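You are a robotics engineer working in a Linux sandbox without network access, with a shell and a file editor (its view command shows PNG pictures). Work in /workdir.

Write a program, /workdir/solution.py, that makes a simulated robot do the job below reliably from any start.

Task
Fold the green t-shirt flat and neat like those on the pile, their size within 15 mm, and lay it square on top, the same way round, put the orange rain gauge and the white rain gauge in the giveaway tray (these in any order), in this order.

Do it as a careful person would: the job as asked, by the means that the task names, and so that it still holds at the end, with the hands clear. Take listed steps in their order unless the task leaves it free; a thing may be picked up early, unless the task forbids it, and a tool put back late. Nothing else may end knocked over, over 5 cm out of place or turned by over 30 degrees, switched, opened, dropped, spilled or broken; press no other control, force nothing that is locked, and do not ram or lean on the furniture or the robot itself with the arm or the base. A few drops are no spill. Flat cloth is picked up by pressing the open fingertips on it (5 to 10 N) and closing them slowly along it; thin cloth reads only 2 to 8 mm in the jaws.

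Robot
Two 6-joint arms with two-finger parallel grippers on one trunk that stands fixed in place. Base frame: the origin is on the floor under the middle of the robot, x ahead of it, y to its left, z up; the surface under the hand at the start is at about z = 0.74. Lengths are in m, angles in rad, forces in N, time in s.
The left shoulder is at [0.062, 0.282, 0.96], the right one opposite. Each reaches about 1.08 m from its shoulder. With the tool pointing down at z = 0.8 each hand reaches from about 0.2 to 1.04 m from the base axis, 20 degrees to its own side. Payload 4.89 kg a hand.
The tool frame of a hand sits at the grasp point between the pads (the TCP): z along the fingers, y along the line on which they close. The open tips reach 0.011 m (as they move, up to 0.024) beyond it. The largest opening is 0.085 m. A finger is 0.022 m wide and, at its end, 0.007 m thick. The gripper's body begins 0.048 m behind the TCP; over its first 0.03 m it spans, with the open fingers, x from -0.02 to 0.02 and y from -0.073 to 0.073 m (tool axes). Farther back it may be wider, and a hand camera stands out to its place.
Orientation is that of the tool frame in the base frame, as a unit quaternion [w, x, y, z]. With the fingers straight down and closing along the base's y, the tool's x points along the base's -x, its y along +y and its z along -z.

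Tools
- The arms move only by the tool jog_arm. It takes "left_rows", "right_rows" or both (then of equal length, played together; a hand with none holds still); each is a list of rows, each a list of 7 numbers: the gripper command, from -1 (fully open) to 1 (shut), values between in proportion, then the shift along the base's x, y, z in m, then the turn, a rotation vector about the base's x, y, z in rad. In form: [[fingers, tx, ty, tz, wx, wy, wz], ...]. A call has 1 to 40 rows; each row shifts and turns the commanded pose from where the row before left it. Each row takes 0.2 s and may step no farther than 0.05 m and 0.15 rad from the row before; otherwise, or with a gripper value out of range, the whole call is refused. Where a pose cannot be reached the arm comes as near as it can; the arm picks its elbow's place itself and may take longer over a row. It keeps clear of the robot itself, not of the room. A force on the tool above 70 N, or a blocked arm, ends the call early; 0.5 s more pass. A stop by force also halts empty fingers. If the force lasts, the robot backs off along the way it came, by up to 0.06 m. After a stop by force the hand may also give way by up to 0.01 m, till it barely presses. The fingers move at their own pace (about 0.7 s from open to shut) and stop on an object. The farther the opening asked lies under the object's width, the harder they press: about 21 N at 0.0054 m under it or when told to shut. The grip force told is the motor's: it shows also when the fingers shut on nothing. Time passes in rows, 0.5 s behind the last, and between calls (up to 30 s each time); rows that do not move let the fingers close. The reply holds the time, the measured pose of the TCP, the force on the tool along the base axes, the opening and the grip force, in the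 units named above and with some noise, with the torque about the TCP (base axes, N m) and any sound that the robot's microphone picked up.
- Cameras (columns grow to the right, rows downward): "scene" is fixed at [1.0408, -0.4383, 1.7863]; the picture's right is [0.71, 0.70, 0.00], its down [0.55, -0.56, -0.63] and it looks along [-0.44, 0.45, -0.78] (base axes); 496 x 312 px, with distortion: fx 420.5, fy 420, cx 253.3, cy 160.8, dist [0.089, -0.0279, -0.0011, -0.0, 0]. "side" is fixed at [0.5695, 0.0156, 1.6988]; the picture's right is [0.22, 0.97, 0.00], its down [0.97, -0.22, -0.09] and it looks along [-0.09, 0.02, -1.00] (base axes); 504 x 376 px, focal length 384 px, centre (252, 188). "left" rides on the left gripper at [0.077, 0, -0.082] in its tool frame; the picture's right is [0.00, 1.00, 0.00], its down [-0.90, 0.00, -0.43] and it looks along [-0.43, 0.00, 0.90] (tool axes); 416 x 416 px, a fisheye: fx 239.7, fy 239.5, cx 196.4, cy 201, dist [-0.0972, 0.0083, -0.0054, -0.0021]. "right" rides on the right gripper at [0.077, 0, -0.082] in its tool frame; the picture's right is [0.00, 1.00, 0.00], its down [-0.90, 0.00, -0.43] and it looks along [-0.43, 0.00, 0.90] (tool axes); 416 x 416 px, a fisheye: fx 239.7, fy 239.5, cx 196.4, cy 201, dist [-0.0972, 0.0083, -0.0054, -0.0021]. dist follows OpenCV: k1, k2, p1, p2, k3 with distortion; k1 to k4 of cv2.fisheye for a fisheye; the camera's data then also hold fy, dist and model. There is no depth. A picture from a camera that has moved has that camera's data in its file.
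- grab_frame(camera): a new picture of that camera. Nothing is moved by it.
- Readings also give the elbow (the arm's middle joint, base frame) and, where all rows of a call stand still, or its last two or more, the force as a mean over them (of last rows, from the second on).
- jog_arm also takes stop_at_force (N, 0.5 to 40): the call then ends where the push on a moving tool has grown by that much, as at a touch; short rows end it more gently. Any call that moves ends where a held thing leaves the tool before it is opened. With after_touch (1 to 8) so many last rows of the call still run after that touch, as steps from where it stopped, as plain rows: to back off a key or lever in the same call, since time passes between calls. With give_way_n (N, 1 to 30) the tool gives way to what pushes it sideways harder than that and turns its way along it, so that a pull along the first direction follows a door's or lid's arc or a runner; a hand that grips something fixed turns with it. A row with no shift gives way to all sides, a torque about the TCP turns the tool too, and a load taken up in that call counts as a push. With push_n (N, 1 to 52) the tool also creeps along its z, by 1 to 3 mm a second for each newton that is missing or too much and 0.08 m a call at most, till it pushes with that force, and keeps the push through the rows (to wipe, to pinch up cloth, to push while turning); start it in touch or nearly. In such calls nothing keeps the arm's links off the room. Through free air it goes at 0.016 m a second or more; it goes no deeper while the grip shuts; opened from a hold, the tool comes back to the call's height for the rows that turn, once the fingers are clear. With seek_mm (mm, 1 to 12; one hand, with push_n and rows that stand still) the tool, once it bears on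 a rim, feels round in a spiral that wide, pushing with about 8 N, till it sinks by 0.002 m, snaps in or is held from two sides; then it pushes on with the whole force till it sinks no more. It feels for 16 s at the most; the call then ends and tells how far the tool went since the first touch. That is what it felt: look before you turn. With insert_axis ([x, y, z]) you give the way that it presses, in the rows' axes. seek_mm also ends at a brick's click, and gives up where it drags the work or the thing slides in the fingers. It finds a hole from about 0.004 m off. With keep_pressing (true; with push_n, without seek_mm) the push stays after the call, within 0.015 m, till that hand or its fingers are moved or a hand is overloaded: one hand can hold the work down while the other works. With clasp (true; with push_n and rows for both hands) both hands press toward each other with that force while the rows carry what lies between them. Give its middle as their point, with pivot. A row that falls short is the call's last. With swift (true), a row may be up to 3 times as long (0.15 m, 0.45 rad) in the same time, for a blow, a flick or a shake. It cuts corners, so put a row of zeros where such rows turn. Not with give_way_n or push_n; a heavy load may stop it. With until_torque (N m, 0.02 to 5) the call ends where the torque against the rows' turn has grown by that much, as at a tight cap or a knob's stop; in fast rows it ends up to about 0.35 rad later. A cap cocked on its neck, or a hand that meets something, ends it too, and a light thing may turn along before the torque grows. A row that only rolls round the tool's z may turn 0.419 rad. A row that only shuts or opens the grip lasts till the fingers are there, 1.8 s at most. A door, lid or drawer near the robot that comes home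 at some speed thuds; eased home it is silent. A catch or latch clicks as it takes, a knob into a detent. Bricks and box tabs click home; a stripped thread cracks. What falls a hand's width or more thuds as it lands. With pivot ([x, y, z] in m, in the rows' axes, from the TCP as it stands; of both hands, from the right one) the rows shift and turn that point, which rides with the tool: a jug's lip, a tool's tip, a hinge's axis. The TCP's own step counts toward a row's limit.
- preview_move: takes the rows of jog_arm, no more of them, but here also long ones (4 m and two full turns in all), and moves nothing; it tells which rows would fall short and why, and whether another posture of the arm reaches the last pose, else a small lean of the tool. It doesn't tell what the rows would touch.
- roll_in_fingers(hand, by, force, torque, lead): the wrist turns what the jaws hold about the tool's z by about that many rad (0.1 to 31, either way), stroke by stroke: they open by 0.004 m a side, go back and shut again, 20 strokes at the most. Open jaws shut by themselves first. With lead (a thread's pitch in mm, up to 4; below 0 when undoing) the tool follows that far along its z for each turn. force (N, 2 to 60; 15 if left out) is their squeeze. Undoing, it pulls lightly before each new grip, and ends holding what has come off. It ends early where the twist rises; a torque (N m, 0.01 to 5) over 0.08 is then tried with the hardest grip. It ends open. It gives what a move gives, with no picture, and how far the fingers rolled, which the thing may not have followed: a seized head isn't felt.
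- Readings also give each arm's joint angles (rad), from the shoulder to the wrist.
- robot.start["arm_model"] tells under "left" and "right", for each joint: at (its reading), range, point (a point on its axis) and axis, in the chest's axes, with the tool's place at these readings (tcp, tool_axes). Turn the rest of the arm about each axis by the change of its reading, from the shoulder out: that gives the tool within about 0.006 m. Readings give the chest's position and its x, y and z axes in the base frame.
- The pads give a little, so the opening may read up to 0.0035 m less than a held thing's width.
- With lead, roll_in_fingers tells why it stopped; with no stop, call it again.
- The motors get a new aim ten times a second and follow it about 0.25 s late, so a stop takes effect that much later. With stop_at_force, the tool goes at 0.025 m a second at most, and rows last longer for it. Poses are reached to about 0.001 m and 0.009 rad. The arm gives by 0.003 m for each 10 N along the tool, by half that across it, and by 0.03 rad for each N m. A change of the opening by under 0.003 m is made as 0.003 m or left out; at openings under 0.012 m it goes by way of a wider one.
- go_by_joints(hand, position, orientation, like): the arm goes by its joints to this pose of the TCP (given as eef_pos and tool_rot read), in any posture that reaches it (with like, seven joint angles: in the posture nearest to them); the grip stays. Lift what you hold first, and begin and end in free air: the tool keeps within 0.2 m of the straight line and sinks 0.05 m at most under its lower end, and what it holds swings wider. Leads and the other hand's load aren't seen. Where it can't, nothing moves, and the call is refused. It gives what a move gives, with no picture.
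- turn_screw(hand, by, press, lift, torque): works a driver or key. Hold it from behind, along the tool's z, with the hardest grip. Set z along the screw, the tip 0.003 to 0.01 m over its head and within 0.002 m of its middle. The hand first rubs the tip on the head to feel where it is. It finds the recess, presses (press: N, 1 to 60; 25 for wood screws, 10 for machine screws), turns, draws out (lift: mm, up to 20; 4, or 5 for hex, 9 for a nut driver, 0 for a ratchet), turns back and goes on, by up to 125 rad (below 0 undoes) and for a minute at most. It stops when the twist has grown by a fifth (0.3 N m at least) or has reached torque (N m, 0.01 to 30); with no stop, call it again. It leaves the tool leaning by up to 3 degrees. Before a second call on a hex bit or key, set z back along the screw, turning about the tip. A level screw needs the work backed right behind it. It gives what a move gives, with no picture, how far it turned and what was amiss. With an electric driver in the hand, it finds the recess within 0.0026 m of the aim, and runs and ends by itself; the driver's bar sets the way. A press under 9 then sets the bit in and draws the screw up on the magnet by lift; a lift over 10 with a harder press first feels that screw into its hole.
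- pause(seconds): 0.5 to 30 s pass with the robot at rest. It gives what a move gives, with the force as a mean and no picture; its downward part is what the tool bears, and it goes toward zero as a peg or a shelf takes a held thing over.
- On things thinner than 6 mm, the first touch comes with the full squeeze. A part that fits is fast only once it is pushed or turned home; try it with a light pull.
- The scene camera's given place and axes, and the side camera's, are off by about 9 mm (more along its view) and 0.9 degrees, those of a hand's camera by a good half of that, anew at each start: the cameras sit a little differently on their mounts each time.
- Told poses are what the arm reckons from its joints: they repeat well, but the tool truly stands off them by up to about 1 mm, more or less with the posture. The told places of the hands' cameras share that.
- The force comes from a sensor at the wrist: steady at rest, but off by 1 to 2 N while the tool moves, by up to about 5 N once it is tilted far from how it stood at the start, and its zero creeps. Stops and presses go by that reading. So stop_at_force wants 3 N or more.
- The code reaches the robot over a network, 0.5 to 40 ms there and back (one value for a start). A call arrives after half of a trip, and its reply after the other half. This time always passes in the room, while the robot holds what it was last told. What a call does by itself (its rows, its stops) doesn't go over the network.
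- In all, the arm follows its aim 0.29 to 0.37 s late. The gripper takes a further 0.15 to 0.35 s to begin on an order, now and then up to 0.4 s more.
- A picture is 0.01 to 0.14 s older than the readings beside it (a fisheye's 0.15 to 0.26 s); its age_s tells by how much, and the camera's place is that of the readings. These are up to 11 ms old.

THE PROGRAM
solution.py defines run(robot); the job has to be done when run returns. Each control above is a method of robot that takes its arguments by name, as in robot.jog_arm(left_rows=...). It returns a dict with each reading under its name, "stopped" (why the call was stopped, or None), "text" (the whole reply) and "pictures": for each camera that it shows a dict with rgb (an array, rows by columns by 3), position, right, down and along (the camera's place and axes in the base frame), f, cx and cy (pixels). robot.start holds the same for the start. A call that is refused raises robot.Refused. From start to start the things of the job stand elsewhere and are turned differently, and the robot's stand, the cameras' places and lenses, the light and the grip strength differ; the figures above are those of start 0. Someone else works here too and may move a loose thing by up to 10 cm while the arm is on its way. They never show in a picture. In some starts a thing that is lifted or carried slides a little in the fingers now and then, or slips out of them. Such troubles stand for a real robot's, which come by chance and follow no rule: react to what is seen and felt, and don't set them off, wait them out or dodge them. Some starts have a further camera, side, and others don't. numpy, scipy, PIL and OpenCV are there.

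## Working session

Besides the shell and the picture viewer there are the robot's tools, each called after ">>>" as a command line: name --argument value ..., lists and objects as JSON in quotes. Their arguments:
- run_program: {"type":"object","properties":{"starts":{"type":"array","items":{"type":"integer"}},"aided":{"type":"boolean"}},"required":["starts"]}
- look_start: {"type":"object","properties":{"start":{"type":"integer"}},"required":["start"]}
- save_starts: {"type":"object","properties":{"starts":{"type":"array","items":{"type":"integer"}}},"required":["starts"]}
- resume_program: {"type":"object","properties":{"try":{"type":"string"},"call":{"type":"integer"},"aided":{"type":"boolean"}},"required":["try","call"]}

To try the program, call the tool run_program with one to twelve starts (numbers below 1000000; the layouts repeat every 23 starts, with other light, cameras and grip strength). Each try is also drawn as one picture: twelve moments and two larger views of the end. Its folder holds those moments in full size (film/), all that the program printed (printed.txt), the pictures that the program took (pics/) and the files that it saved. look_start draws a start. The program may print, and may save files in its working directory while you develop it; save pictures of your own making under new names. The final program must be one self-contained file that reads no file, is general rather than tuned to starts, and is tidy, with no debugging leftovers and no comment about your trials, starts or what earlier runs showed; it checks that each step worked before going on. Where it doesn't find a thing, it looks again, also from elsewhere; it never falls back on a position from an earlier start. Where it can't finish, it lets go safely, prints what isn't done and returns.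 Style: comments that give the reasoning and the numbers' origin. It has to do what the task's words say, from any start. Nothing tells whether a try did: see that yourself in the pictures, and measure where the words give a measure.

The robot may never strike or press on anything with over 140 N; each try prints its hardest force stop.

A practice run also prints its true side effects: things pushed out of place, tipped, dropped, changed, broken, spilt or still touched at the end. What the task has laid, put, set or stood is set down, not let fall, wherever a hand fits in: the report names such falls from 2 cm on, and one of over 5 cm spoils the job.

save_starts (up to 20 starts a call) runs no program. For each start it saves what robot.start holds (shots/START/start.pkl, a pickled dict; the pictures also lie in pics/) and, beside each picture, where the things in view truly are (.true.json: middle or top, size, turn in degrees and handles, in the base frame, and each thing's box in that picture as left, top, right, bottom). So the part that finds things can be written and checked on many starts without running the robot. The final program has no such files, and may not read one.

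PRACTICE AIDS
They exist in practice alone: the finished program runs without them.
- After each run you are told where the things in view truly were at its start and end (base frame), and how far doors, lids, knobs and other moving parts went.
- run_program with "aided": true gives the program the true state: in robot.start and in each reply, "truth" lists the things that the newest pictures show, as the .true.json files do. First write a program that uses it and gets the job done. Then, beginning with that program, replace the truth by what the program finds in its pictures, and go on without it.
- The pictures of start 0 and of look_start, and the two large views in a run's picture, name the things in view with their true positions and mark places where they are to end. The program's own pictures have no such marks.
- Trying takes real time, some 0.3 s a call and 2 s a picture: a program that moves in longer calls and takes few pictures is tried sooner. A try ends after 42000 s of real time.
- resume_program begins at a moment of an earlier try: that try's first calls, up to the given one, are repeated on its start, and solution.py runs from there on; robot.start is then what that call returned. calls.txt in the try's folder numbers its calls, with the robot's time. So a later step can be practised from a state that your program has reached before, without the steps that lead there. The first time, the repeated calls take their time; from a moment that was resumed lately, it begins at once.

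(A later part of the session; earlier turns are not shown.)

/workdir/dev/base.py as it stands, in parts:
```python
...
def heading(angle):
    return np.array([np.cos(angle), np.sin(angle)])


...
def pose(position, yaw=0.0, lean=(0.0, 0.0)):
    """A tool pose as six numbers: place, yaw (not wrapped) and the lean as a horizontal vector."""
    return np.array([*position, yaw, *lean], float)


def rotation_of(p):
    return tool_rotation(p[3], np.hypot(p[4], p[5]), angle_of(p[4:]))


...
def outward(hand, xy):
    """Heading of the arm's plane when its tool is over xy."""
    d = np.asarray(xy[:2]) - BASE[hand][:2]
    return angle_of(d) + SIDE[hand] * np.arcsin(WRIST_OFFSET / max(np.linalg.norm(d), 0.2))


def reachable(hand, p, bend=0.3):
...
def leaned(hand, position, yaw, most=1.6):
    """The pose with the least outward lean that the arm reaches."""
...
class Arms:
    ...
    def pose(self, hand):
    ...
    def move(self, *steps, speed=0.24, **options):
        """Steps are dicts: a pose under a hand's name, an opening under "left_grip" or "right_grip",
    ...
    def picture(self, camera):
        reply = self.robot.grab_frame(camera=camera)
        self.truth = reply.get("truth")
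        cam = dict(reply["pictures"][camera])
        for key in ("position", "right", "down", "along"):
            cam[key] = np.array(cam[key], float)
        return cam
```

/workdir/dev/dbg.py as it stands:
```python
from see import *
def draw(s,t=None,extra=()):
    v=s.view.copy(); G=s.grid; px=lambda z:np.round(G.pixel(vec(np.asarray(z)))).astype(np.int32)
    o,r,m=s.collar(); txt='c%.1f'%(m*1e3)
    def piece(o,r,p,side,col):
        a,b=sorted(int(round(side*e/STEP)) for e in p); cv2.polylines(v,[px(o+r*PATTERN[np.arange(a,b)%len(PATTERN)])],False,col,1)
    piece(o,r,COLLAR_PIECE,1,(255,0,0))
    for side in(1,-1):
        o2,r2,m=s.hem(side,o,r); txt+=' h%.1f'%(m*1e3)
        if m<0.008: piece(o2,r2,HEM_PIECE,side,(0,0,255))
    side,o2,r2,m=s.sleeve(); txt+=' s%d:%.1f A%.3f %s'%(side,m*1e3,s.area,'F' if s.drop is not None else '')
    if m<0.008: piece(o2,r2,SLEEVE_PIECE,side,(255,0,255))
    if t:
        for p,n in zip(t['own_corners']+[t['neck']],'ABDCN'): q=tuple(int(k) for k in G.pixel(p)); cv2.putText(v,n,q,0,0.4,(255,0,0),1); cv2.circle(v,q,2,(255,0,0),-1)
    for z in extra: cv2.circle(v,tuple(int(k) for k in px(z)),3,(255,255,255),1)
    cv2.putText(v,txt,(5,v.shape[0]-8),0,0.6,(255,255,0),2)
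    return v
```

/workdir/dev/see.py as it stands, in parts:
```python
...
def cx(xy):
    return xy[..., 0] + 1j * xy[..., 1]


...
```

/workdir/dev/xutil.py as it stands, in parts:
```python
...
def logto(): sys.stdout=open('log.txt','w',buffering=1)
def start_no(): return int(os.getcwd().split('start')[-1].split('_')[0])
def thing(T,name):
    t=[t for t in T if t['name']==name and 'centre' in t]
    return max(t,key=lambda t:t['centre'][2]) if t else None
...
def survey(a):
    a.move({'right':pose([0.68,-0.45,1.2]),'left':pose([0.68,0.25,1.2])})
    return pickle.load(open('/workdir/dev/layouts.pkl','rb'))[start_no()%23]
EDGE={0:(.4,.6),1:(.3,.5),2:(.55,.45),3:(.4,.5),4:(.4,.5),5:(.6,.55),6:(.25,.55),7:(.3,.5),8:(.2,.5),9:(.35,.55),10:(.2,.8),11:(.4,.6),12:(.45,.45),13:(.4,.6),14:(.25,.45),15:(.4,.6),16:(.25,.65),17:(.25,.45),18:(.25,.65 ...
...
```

View /workdir/tmp/m1.png

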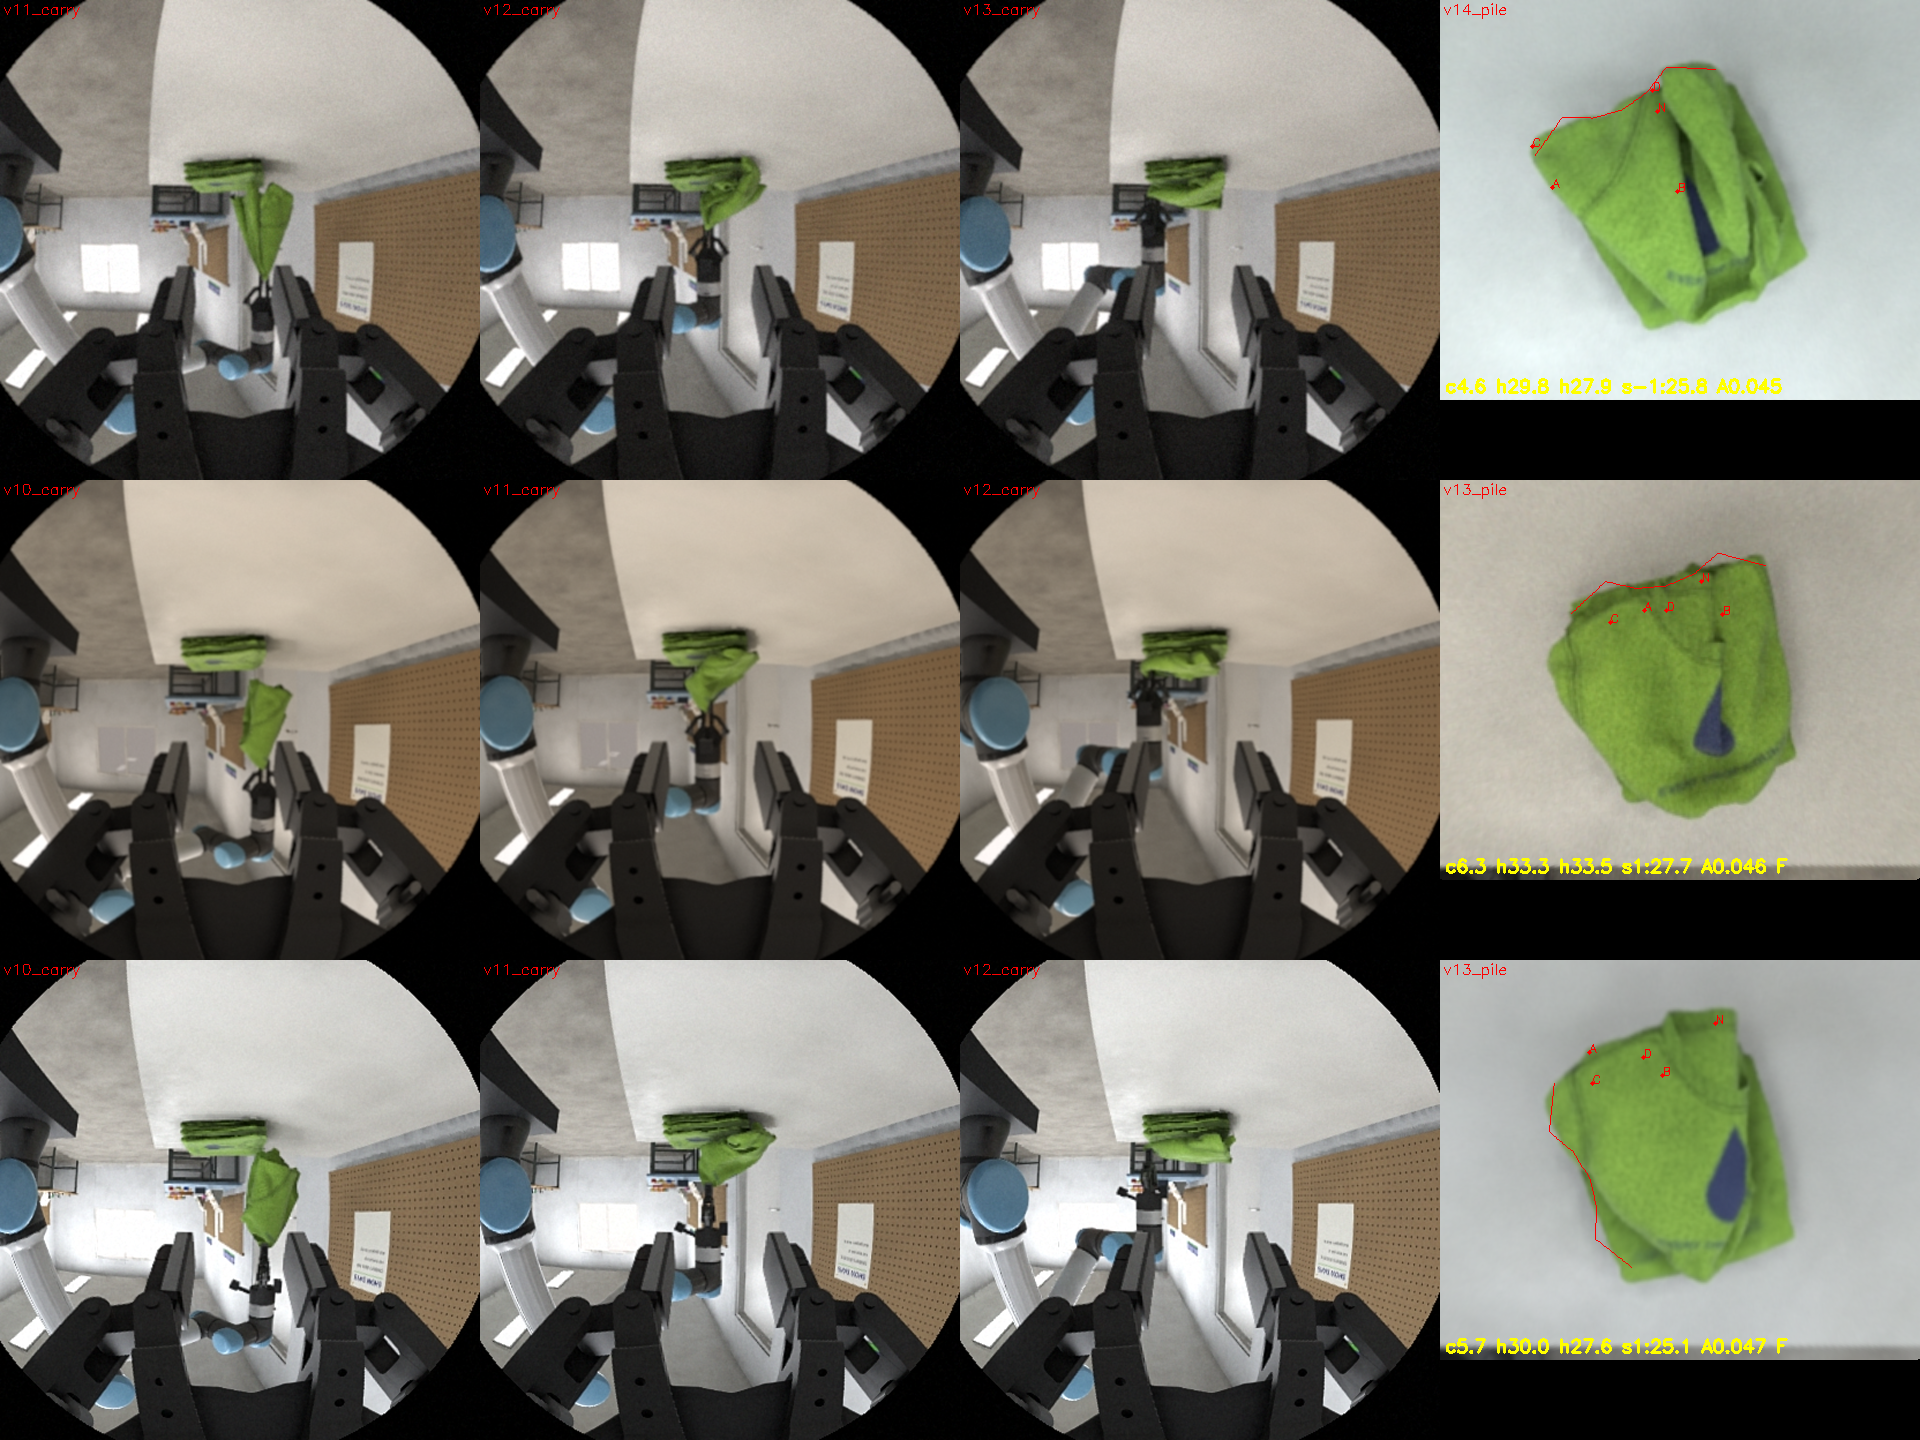

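View /workdir/tmp/m.png

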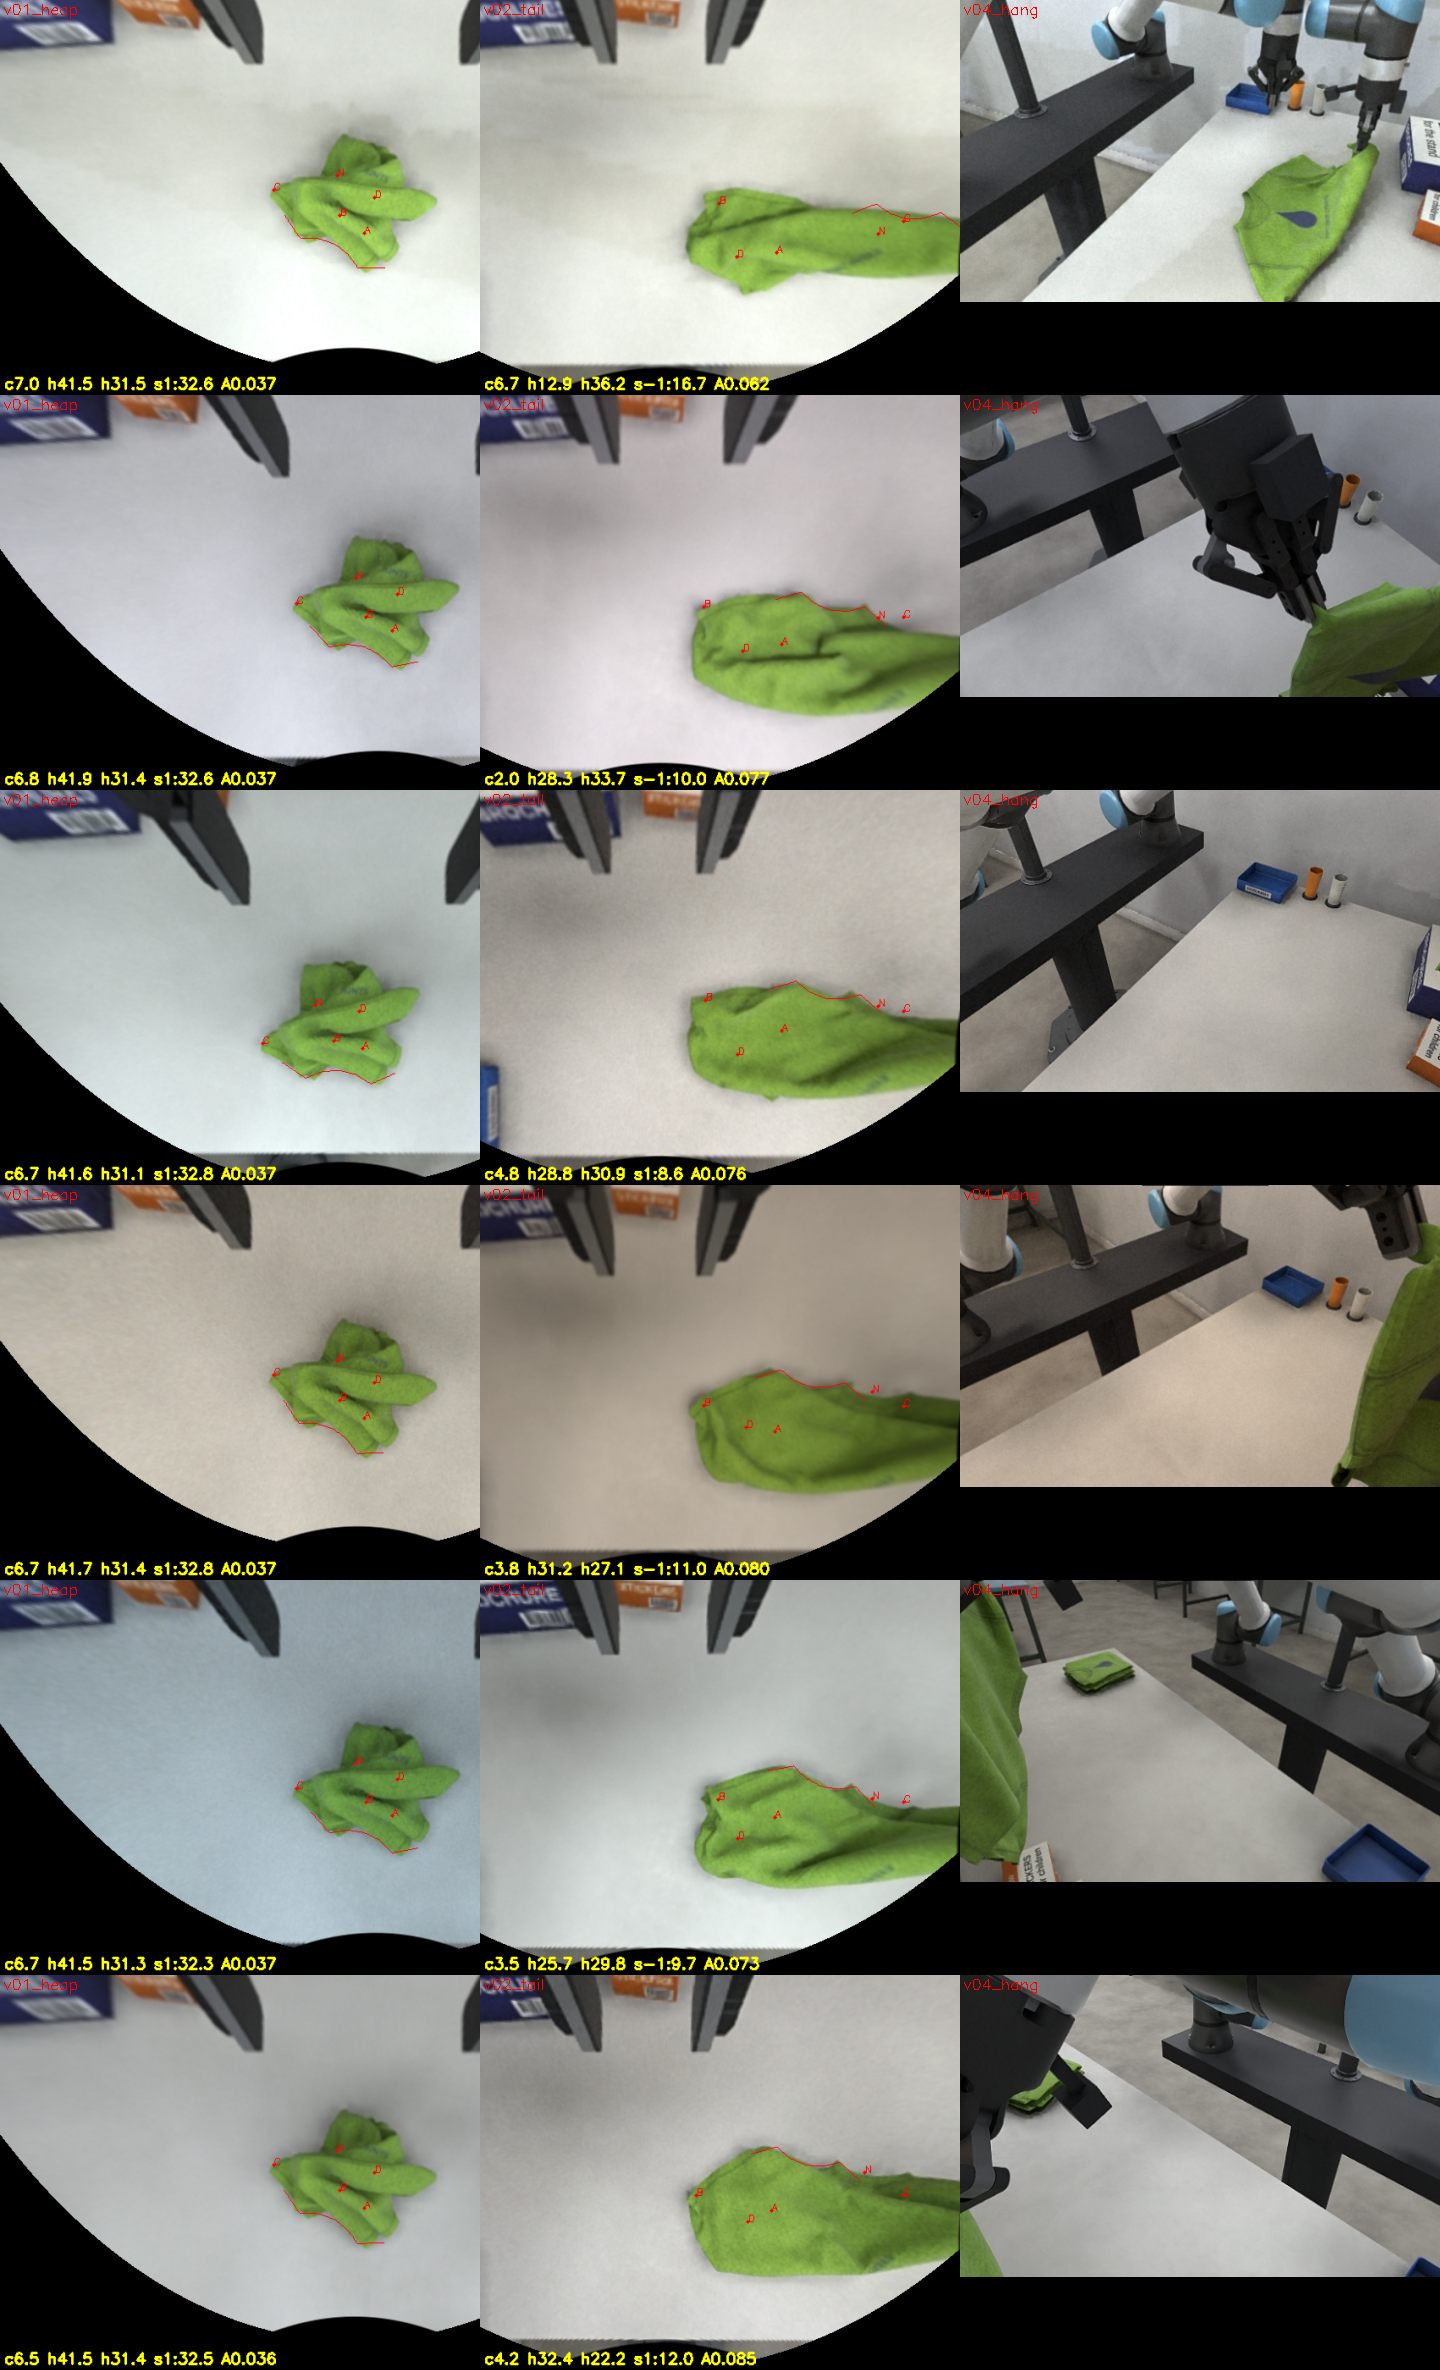

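```bash
cd /workdir
cat > tmp/l.py <<'E'
import sys; sys.path.insert(0,'/workdir/dev')
from xutil import *
from see import *
L=pickle.load(open('/workdir/dev/layouts.pkl','rb'))
for k in sorted(range(23),key=lambda k:EDGE[k][0]):
    T=L[k]; n,l=EDGE[k]; p=thing(T,'folded green t-shirt'); c=cx(np.array(p['centre'])); u=np.exp(1j*np.radians(p['yaw']+90))
    f=lambda nm:(lambda t:'(%.2f %5.2f)'%(t['centre'][0]-n,t['centre'][1]) if t else '   none   ')(thing(T,nm))
    B=0.06+0.42j
    print('%2d near %.2f left %.2f pile (%.2f %.2f) %3.0f  dL far-left %.2f near-left %.2f dR %.2f'%(k,n,l,c.real-n,c.imag,np.degrees(np.angle(u)),abs(c+u*(0.085+0.085j)-B),abs(c+u*(-0.1+0.085j)-B),abs(c-B.conjugate())),'heap',f('green t-shirt'),'tray',f('giveaway tray'),f('orange rain gauge'),f('white rain gauge'))
for z in (0.77,0.84,1.0,1.1,1.27):
    out=[]
    for lean in (0,0.2,0.35,0.5,0.7,0.9,1.2,1.5):
        r=1.3
        while not reachable('left',pose([0.06+r,0.42,z],0,lean*heading(outward('left',[0.06+r,0.42])))) and r>0.3: r-=0.005
        out.append(r)
    print(z,np.array(out))
E
python tmp/l.py; python - <<'E'
import json,glob
t=json.load(open(glob.glob('/workdir/shots/9/pics/*side*.true.json')[0])) if glob.glob('/workdir/shots/9/pics/*side*.true.json') else json.load(open(glob.glob('/workdir/shots/9/pics/*scene*.true.json')[0]))
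for x in (t if isinstance(t,list) else t.get('things',t)): print(x)
E
```

```text
 8 near 0.20 left 0.50 pile (0.27 -0.72)  23  dL far-left 1.12 near-left 1.14 dR 0.50 heap (0.28 -0.21) tray (0.30  0.22) (0.47 -0.02) (0.37 -0.04)
10 near 0.20 left 0.80 pile (0.27 -0.32)  21  dL far-left 0.77 near-left 0.75 dR 0.42 heap (0.25  0.09) tray (0.15  0.32) (0.33  0.21) (0.44  0.34)
 6 near 0.25 left 0.55 pile (0.23 -0.56)  -7  dL far-left 1.04 near-left 0.94 dR 0.44 heap (0.30 -0.25) tray (0.20  0.11) (0.42 -0.05) (0.37  0.26)
14 near 0.25 left 0.45 pile (0.25 -0.65)  22  dL far-left 1.08 near-left 1.07 dR 0.50 heap (0.31 -0.32) tray (0.22 -0.03) (0.45  0.02) (0.22  0.20)
16 near 0.25 left 0.65 pile (0.29 -0.50) -22  dL far-left 1.05 near-left 0.91 dR 0.49 heap (0.31 -0.12) tray (0.09  0.24) (0.28  0.19) (0.45  0.25)
17 near 0.25 left 0.45 pile (0.32 -0.77) -11  dL far-left 1.28 near-left 1.17 dR 0.62 heap (0.27 -0.36) tray (0.16  0.05) (0.45  0.06) (0.43  0.14)
18 near 0.25 left 0.65 pile (0.19 -0.55)   8  dL far-left 0.99 near-left 0.94 dR 0.40 heap (0.28 -0.15) tray (0.15  0.20) (0.35  0.30) (0.38  0.11)
 1 near 0.30 left 0.50 pile (0.21 -0.61)  -4  dL far-left 1.10 near-left 1.01 dR 0.49 heap (0.26 -0.25) tray (0.12  0.16) (0.28  0.08) (0.43  0.20)
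 7 near 0.30 left 0.50 pile (0.30 -0.58) -20  dL far-left 1.15 near-left 1.01 dR 0.56 heap (0.30 -0.24) tray (0.17  0.04) (0.32  0.07) (0.50  0.16)
 9 near 0.35 left 0.55 pile (0.22 -0.65)  16  dL far-left 1.12 near-left 1.09 dR 0.56 heap (0.30 -0.23) tray (0.14  0.09) (0.37  0.09) (0.18  0.25)
21 near 0.35 left 0.55 pile (0.19 -0.67)   8  dL far-left 1.14 near-left 1.09 dR 0.54 heap (0.29 -0.27) tray (0.21  0.09) (0.34  0.33) (0.34  0.24)
 0 near 0.40 left 0.60 pile (0.25 -0.53)  23  dL far-left 1.05 near-left 1.02 dR 0.60 heap (0.28 -0.09) tray (0.10  0.25) (0.28  0.16) (0.35  0.27)
 3 near 0.40 left 0.50 pile (0.24 -0.70)  26  dL far-left 1.18 near-left 1.18 dR 0.65 heap (0.24 -0.21) tray (0.12  0.14) (0.37  0.05) (0.27  0.14)
 4 near 0.40 left 0.50 pile (0.29 -0.65) -19  dL far-left 1.26 near-left 1.11 dR 0.67 heap (0.21 -0.26) tray (0.12  0.16) (0.39  0.04) (0.38  0.20)
11 near 0.40 left 0.60 pile (0.28 -0.50)  21  dL far-left 1.05 near-left 1.01 dR 0.63 heap (0.26 -0.22) tray (0.11  0.24) (0.38  0.16) (0.27  0.31)
13 near 0.40 left 0.60 pile (0.25 -0.49) -15  dL far-left 1.10 near-left 0.96 dR 0.59 heap (0.30 -0.14) tray (0.11  0.25) (0.48  0.15) (0.38  0.22)
15 near 0.40 left 0.60 pile (0.28 -0.47)  28  dL far-left 1.01 near-left 0.99 dR 0.62 heap (0.26 -0.18) tray (0.28  0.10) (0.30  0.24) (0.20  0.36)
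12 near 0.45 left 0.45 pile (0.18 -0.78)   0  dL far-left 1.29 near-left 1.21 dR 0.67 heap (0.30 -0.28) tray (0.16  0.15) (0.36  0.27) (0.33 -0.01)
 2 near 0.55 left 0.45 pile (0.31 -0.69) -27  dL far-left 1.41 near-left 1.24 dR 0.85 heap (0.28 -0.38) tray (0.22  0.02) (0.39  0.06) (0.35 -0.09)
22 near 0.55 left 0.45 pile (0.25 -0.72) -19  dL far-left 1.38 near-left 1.23 dR 0.80 heap (0.28 -0.38) tray (0.18 -0.02) (0.34 -0.00) (0.24  0.17)
 5 near 0.60 left 0.55 pile (0.33 -0.56)  -3  dL far-left 1.32 near-left 1.18 dR 0.88 heap (0.32 -0.19) tray (0.17  0.08) (0.15  0.37) (0.32  0.32)
20 near 0.60 left 0.80 pile (0.33 -0.37)  -7  dL far-left 1.20 near-left 1.04 dR 0.87 heap (0.29  0.09) tray (0.12  0.46) (0.17  0.30) (0.32  0.45)
19 near 0.65 left 0.45 pile (0.28 -0.69)  19  dL far-left 1.36 near-left 1.30 dR 0.91 heap (0.30 -0.34) tray (0.16 -0.06) (0.14  0.14) (0.25  0.11)
0.77 [0.915 0.96  0.99  1.02  1.045 1.055 1.05  1.015]
0.84 [0.905 0.955 0.99  1.015 1.045 1.065 1.065 1.035]
1.0 [0.865 0.92  0.955 0.99  1.03  1.06  1.075 1.06 ]
1.1 [0.82  0.88  0.92  0.96  1.005 1.035 1.065 1.06 ]
1.27 [0.7   0.765 0.82  0.865 0.925 0.97  1.015 1.03 ]
{'name': 'green t-shirt', 'centre': [0.645, -0.23, 0.766], 'corners': [[0.763, -0.211, 0.743], [0.651, -0.08, 0.748], [0.517, -0.246, 0.745], [0.634, -0.363, 0.77]], 'top_z': 0.82, 'own_corners': [[0.587, -0.245, 0.746], [0.619, -0.202, 0.742], [0.65, -0.264, 0.741], [0.663, -0.085, 0.747]], 'lies_open': 0.2, 'neck': [0.689, -0.197, 0.742], 'box': [326, 162, 458, 275]}
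{'name': 'orange rain gauge', 'centre': [0.72, 0.089, 0.788], 'size': [0.048, 0.048, 0.095], 'yaw': 66.0, 'tilt': 0, 'foot_top_z': [0.74, 0.835], 'box': [257, 95, 280, 134]}
{'name': 'giveaway tray', 'top': [0.486, 0.093, 0.744], 'size': [0.148, 0.118], 'yaw': -119.0}
{'name': 'white rain gauge', 'centre': [0.527, 0.25, 0.788], 'size': [0.048, 0.048, 0.095], 'yaw': 171.0, 'tilt': 0, 'foot_top_z': [0.74, 0.835], 'box': [141, 143, 172, 179]}
{'name': 'giveaway tray', 'centre': [0.486, 0.093, 0.76], 'size': [0.16, 0.13, 0.04], 'yaw': -119.0, 'tilt': 0, 'foot_top_z': [0.74, 0.78], 'box': [169, 165, 265, 265]}
```

```bash
cd /workdir && grep -A9 "^sleeve" runs/014_start9/log.txt | cut -c1-330; echo; grep -A16 "^sleeve" runs/014_start44/log.txt | cut -c1-300; echo;  grep -A40 "^sleeve" runs/014_start26/log.txt | cut -c1-260
```

```text
sleeve -1 0.0044592107601477225
  jog t=89.9 (2.1, real 47) r [ 0.563  0.142  0.876  2.026 -0.006  0.001] F[-0.2 -1.1 -0.9] w0.0452 
  jog t=91.2 (1.3, real 33) l [ 0.798  0.127  0.855 -0.004 -0.006 -0.004] F[-1.2  0.3  0.7] w0.0044 r [ 0.602  0.127  0.946  2.023 -0.004  0.005] F[-0.1 -0.2  0.1] w0.0000 stopped in row 4 (left hand): the arm was blocked (arm near the other arm); the commanded 
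  jog t=93.1 (1.9, real 50) l [ 0.809  0.135  0.884 -0.004  0.046 -0.008] F[-0.2 -1.3 -0.6] w0.0044 r [ 0.6    0.128  0.945  2.024 -0.004  0.005] F[ 1.1  0.1 -0.2] w0.0000 
span 0.20828808945977792
SHIRT hang open 0.47 own [[0.628, 0.095, 0.742], [0.812, 0.134, 0.793], [0.672, 0.224, 0.747], [0.776, -0.266, 0.747]] neck [0.615, -0.048, 0.742] top 0.885 {}
  jog t=94.0 (0.9, real 12) l [ 0.814  0.135  0.895 -0.006  0.064 -0.008] F[-0.5 -0.5  0. ] w0.0044 r [ 0.6    0.128  0.945  2.024 -0.004  0.005] F[ 0.5 -0.4 -0.1] w0.0000 
  jog t=96.2 (2.2, real 34) l [ 0.813  0.135  0.986 -0.004  0.07  -0.01 ] F[-0.2 -0.6  0.2] w0.0352 r [ 0.6    0.128  1.036  2.024 -0.004  0.005] F[ 0.8 -0.7  0.1] w0.0348 
  jog t=97.7 (1.5, real 1) l [ 0.809  0.14   0.985 -0.004  0.07  -0.01 ] F[-0.1 -0.5  0.7] w0.0352 r [ 0.596  0.098  1.054  1.622 -0.007  0.004] F[0.4 0.4 0.1] w0.0848 
SHIRT rough open 0.52 own [[0.64, 0.106, 0.742], [0.824, 0.156, 0.75], [0.689, 0.235, 0.747], [0.782, -0.258, 0.747]] neck [0.624, -0.037, 0.742] top 0.802 {}

sleeve -1 0.004498201143042885
  jog t=95.0 (4.5, real 114) r [0.554 0.158 0.766 2.094 0.009 0.004] F[ 1.3 -1.2  8.3] w0.0031 
  jog t=98.3 (3.3, real 66) l [ 0.969  0.186  1.268 -0.022  0.761 -0.109] F[ -6.5 -21.7   0.7] w0.0048 r [ 0.886 -0.107  1.311  0.004  0.673  0.179] F[ 7.9 22.  -1.7] w0.0048 
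  jog t=99.3 (1.0, real 15) l [ 0.967  0.181  1.27  -0.041  0.762 -0.135] F[ -3.4 -14.7  -0.5] w0.0043 r [ 0.887 -0.104  1.311 -0.002  0.672  0.181] F[ 6.6 14.4 -0.7] w0.0043 stopped in row 1 (left hand): the force on the tool changed by as much as was asked; the c
span 0.2985418061176692
SHIRT hang open 0.1 own [[1.033, 0.196, 0.983], [0.994, 0.181, 1.171], [0.908, -0.101, 1.306], [1.001, 0.103, 0.84]] neck [0.898, -0.062, 1.043] top 1.313 {}
  jog t=103.8 (4.5, real 52) l [ 0.441  0.185  0.774  0.002 -0.006 -0.006] F[ -6.7 -19.3   0.7] w0.0048 r [ 0.363 -0.101  0.779 -0.004  0.012 -0.   ] F[ 7.8 19.6  3.4] w0.0053 
  jog t=106.3 (2.5, real 23) l [ 0.441  0.182  0.775 -0.004 -0.01  -0.022] F[ 0.1 -0.3  0.2] w0.0353 r [ 0.366 -0.096  0.782 -0.016  0.022  0.024] F[ 1.5 -0.1  0.6] w0.0353 
  jog t=108.4 (2.1, real 11) l [0.551 0.409 1.018 0.012 0.006 0.044] F[ 0.1 -0.3 -0.5] w0.0353 r [ 0.571 -0.032  1.123 -0.004  0.002 -0.004] F[ 0.2 -0.8  0.4] w0.0852 
SHIRT rough open 0.61 own [[0.725, 0.164, 0.742], [0.496, 0.193, 0.742], [0.384, 0.066, 0.774], [0.822, -0.019, 0.749]] neck [0.552, -0.117, 0.742] top 0.786 {}
marks 1 0.0028960556116843007 0.02594930967953803
  jog t=110.0 (1.6, real 1) l [ 0.494  0.177  0.935  0.338 -0.006  0.009] F[ 4.1  5.  -2.6] w0.0451 r [0.508 0.09  0.984 0.756 0.002 0.007] F[-3.8 -5.   1.9] w0.0451 
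  jog t=113.3 (3.3, real 3) l [0.324 0.178 1.192 0.319 0.011 0.008] F[0.4 0.3 0.1] w0.0000 r [ 0.314 -0.169  1.189  0.747 -0.002 -0.012] F[ 0.4 -0.6  0.1] w0.0000 
  jog t=116.6 (3.3, real 3) l [ 0.325  0.225  1.19   0.321 -0.003  0.004] F[-0.2  0.  -0.3] w0.0000 r [ 0.308 -0.216  1.19   0.747 -0.002  0.006] F[ 0.9 -0.1  0.7] w0.0000 
span 0.43069858179939724
SHIRT hang open 0.61 own [[0.725, 0.164, 0.742], [0.496, 0.193, 0.742], [0.384, 0.066, 0.774], [0.822, -0.019, 0.749]] neck [0.552, -0.117, 0.742] top 0.786 {}
  jog t=120.5 (3.9, real 3) l [ 0.755  0.22   0.774  0.321  0.002 -0.002] F[ 0.2  0.  -0.1] w0.0000 r [ 0.739 -0.211  0.774  0.747  0.003 -0.001] F[-0.6  0.   0.2] w0.0000 

sleeve -1 0.004113927393761715
  jog t=101.1 (7.8, real 175) r [0.546 0.124 0.766 2.235 0.005 0.002] F[ 0.7 -0.1  8.9] w0.0044 
  jog t=105.1 (4.0, real 51) l [ 1.023  0.196  1.291 -0.007  1.04  -0.098] F[-0.9 -5.  -0.8] w0.0048 r [ 0.934 -0.116  1.287 -0.009  0.753  0.151] F[0.2 5.4 1.3] w0.0037 
  jog t=106.4 (1.3, real 13) l [ 1.024  0.2    1.291 -0.009  1.05  -0.101] F[-1.1 -6.3 -0.1] w0.0037 r [ 0.934 -0.121  1.288 -0.011  0.744  0.152] F[1.  6.9 2.8] w0.0037 stopped in row 1 (right hand): the force on the tool changed by as much as was asked; the 
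span 0.313127287984638
SHIRT hang open 0.12 own [[1.091, 0.236, 1.005], [1.06, 0.195, 1.229], [0.956, -0.119, 1.284], [1.035, 0.108, 0.843]] neck [0.958, -0.045, 1.019] top 1.302 {}
  jog t=110.9 (4.5, real 46) l [ 0.492  0.192  0.775 -0.002 -0.002  0.002] F[-0.6 -3.8  0.6] w0.0037 r [ 0.406 -0.11   0.775  0.012  0.004 -0.006] F[1.9 3.8 4.6] w0.0037 
  jog t=113.4 (2.5, real 18) l [ 0.49   0.194  0.863 -0.002 -0.008  0.008] F[ 0.   0.2 -0.3] w0.0357 r [ 0.405 -0.111  0.863  0.01  -0.006 -0.006] F[0.1 0.2 0. ] w0.0357 
  jog t=115.3 (1.9, real 6) l [ 0.6    0.4    1.02   0.004 -0.002 -0.   ] F[-0.2  0.3 -0.3] w0.0357 r [ 0.631 -0.02   1.13   0.002  0.002 -0.004] F[0.2 0.  0.5] w0.0851 
SHIRT rough open 0.76 own [[0.803, 0.256, 0.752], [0.526, 0.176, 0.75], [0.382, -0.075, 0.7], [0.863, 0.025, 0.747]] neck [0.627, -0.133, 0.742] top 0.777 {}
marks 1 0.0031988446706416387 0.00547394733707252
NO FRONT
  jog t=122.8 (7.5, real 50) l [ 0.788  0.244  0.766  0.696 -0.     0.006] F[-1.7  0.1  6.9] w0.0044 r [ 0.757 -0.063  0.766  1.727  0.004  0.002] F[-0.7  0.9  6. ] w0.0037 
  jog t=125.9 (3.1, real 25) l [ 0.374  0.178  1.186  0.696  0.003 -0.003] F[-0.3  0.3 -0.1] w0.0039 r [ 0.361 -0.17   1.186  1.727 -0.004  0.001] F[-0.2  0.1 -0.1] w0.0037 
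  jog t=128.6 (2.7, real 18) l [ 0.375  0.221  1.19   0.698 -0.004 -0.001] F[-0.5 -2.7 -1.1] w0.0044 r [ 0.36  -0.211  1.19   1.727 -0.003  0.003] F[-0.1  2.7 -0.5] w0.0037 stopped in row 1 (right hand): the force on the tool changed by as much as was asked; t
span 0.4229564643240703
SHIRT hang open 0.11 own [[0.389, 0.231, 1.18], [0.354, 0.192, 0.856], [0.352, -0.159, 0.777], [0.374, -0.139, 1.071]] neck [0.365, -0.251, 1.047] top 1.182 {}
  jog t=132.5 (3.9, real 29) l [ 0.806  0.216  0.775  0.698 -0.002 -0.001] F[-0.5 -1.5  0. ] w0.0039 r [ 0.789 -0.208  0.775  1.727  0.002 -0.004] F[-0.8  1.5  0.2] w0.0037 
  jog t=134.6 (2.1, real 10) l [ 0.806  0.216  0.864  0.698  0.001 -0.002] F[ 0.1  0.4 -0.2] w0.0352 r [ 0.789 -0.207  0.864  1.727  0.002 -0.004] F[ 0.5  0.8 -0.2] w0.0347 
  jog t=136.7 (2.1, real 1) l [ 0.6    0.4    1.02  -0.002  0.     0.002] F[ 0.1 -0.3  0.2] w0.0352 r [ 0.63  -0.02   1.13   0.002 -0.004 -0.002] F[0.1 0.1 0.4] w0.0851 
SHIRT rough open 0.88 own [[0.824, 0.223, 0.759], [0.48, 0.202, 0.746], [0.398, -0.166, 0.747], [0.721, -0.132, 0.745]] neck [0.672, -0.254, 0.742] top 0.768 {}
marks -1 0.002835246926375458 0.0011310100123158929
  jog t=139.8 (3.1, real 14) l [ 0.546  0.195  0.766 -1.503  0.003  0.   ] F[ 0.6 -0.4  9. ] w0.0032 r [ 0.57  -0.231  0.766  1.593  0.001  0.004] F[0.2 0.2 9.8] w0.0037 
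yaw left -1.5029298838397798
yaw right 1.5934261955071478
  jog t=143.1 (3.3, real 27) l [ 0.935  0.207  1.147 -1.502  0.392 -0.038] F[-0.2 -0.1  0.4] w0.0032 r [ 0.935 -0.22   1.146  1.594  0.351  0.025] F[-0.5  0.9 -0.2] w0.0032 
SHIRT hang open 0.12 own [[0.933, 0.225, 0.856], [0.934, 0.217, 1.076], [0.924, -0.163, 0.967], [0.926, -0.141, 0.782]] neck [0.943, -0.244, 1.036] top 1.138 {}
  jog t=146.8 (3.7, real 32) l [ 0.547  0.207  0.768 -1.501  0.007 -0.004] F[ 1.1 -0.3  3.3] w0.0032 r [ 0.546 -0.22   0.769  1.593  0.006  0.   ] F[1.7 0.7 4.1] w0.0037 
  jog t=149.7 (2.9, real 24) l [ 0.546  0.207  0.857 -1.501  0.006 -0.003] F[-0.5 -0.1  0. ] w0.0352 r [ 0.546 -0.22   0.857  1.593  0.006  0.   ] F[-0.2  0.   0.5] w0.0352 
  jog t=151.6 (1.9, real 1) l [ 0.601  0.4    1.02   0.    -0.002 -0.002] F[ 0.  -0.2 -0.2] w0.0352 r [ 0.63  -0.02   1.13  -0.002  0.002  0.002] F[-0.3  0.4  0. ] w0.0851 
SHIRT tuck1 open 0.75 own [[0.814, 0.225, 0.752], [0.601, 0.22, 0.741], [0.686, -0.157, 0.741], [0.888, -0.145, 0.748]] neck [0.633, -0.247, 0.742] top 0.76 {}
marks 1 0.0031227531264144282 0.003114681584041834
  jog t=154.7 (3.1, real 16) l [ 0.753  0.212  0.766 -1.554  0.    -0.003] F[-0.1 -1.   7.5] w0.0037 r [ 0.742 -0.225  0.766  1.528  0.003 -0.   ] F[-1.2  0.4  8.3] w0.0037 
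  jog t=158.4 (3.7, real 59) l [ 0.751  0.213  0.768 -1.551 -0.006  0.006] F[-3.3 -0.3  9.8] w0.0037 r [ 0.741 -0.225  0.768  1.528 -0.001  0.001] F[-1.7 -0.3  7.8] w0.0037 
  jog t=161.8 (3.4, real 45) l [ 0.75   0.213  0.853 -1.551 -0.003  0.006] F[-0.7 -0.4  0.1] w0.0357 r [ 0.74  -0.225  0.853  1.528 -0.001 -0.001] F[0.3 0.2 0.1] w0.0347 
  jog t=163.8 (2.0, real 1) l [0.6   0.4   1.02  0.    0.006 0.002] F[ 0.  -0.4 -0.6] w0.0357 r [ 0.63  -0.02   1.1    0.     0.     0.006] F[0.4 0.5 0.1] w0.0851 
SHIRT tuck2 open 0.56 own [[0.7, 0.224, 0.742], [0.606, 0.221, 0.741], [0.69, -0.154, 0.741], [0.687, -0.142, 0.752]] neck [0.651, -0.248, 0.742] top 0.767 {}
RECT (0.48771385418841373+0.21662722295860837j) fill 0.9577164304071843
  jog t=169.0 (5.2, real 55) r [ 0.653 -0.014  0.766 -0.008  0.002 -0.002] F[0.  0.  7.9] w0.0039 
  jog t=176.2 (7.2, real 112) l [ 0.45   0.     1.    -1.303  0.29  -1.055] F[-0.4 -2.2 -0.8] w0.0357 r [ 0.743 -0.647  1.088  2.015  0.008 -0.003] F[ 0.5  0.2 -1. ] w0.0039 
SHIRT carry open 0.13 own [[0.678, -0.578, 0.81], [0.654, -0.687, 0.832], [0.743, -0.667, 0.82], [0.739, -0.558, 0.823]] neck [0.75, -0.661, 0.852] top 1.087 {}
```

```bash
cd /workdir && cp solution.py dev/exp5.py && cat > solution.py <<'E'
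import sys; sys.path.insert(0,'/workdir/dev')
from rig import *
def P3(z,h): return np.array([z.real,z.imag,h])
def piles(a,tag):
    a.picture('scene'); T=a.truth; a.picture('right'); T=T+a.truth
    print(tag,sorted({(t['centre'][2],*t['centre'][:2],t['yaw']) for t in T if t['name']=='folded green t-shirt' and 'centre' in t}))
def run(robot):
    logto(); a=Arms(robot); S=start_no(); T=survey(a); t=thing(T,'folded green t-shirt'); c=cx(np.array(t['centre'])); u=np.exp(1j*np.radians(t['yaw']+90))
    home={'right':pose([0.6,-0.3,1.0]),'left':pose([0.6,0.3,1.0])}
    a.move(home,speed=0.5,swift=True); rng=np.random.default_rng(S); out=[]
    for k in range(60):
        m=complex(rng.uniform(0.45,0.8),rng.uniform(-0.15,0.15)); w=1j*np.exp(1j*rng.uniform(-1.75,1.75)); yaw={h:rng.uniform(-1.9,1.9) for h in HANDS}
        lean={h:-SIDE[h]*vec(w)*rng.choice([0,0,0.2,0.4]) for h in HANDS}; g=rng.choice([0.0,0.045,0.085])
        rows={h:[] for h in HANDS}; poses=[]
        for d in np.arange(0.44,0.06,-0.01): poses.append({h:pose(P3(m+SIDE[h]*w*d/2,0.9),yaw[h],lean[h]) for h in HANDS})
        for h in HANDS:
            prev=a.pose(h)
            for p in poses: p=p[h]; rows[h].append([1-2*g/0.085,*(p-prev)[:3],*(rotation_of(p)*rotation_of(prev).inv()).as_rotvec()]); prev=p
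        try: r=robot.preview_move(left_rows=np.array(rows['left']).tolist(),right_rows=np.array(rows['right']).tolist())
        except robot.Refused as e: r={'text':'REF '+str(e)}
        out.append((poses,g,{k:v for k,v in r.items() if k!='pictures'}))
    pickle.dump(out,open('prev.pkl','wb'))
    a.move({'right':leaned('right',P3(c,1.1),0),'left':pose([0.5,0.5,1.1])}); piles(a,'start')
    if S in (0,9):
        n=1j*u; yaw=np.angle(n); lean=0.25*vec(n) if S==0 else (0,0); g=lambda d,z:pose(P3(c+n*d,z),yaw,lean)
        a.move({'right':g(-0.16,0.9)},{'right':g(-0.16,0.76)},{'right':g(-0.13,0.76)})
        for d in (-0.1,-0.07,-0.02): a.move({'right':g(d,0.76)},speed=0.08)
        a.move({'right':g(-0.06,0.76)},{'right':g(-0.06,0.9)},{'right':leaned('right',P3(c+0.1*n,1.1),0)}); piles(a,'pushed')
    else:
        n=1j*u; F={3:5,21:15,11:30,13:10}[S]; g=lambda d,z:pose(P3(c+n*d,z),0)
        a.move({'right':g(0,0.9)},{'right':g(0,0.822)}); a.move({'time':1.0,'right':g(0,0.822)},push_n=F); z=a.pose('right')[2]
        a.move({'right':g(0.1,z)},speed=0.06,push_n=F)
        a.move({'right':g(0.1,0.9)},{'right':leaned('right',P3(c+0.1*n,1.1),0)}); piles(a,'dragged')
E
```

```text
(no output)
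```

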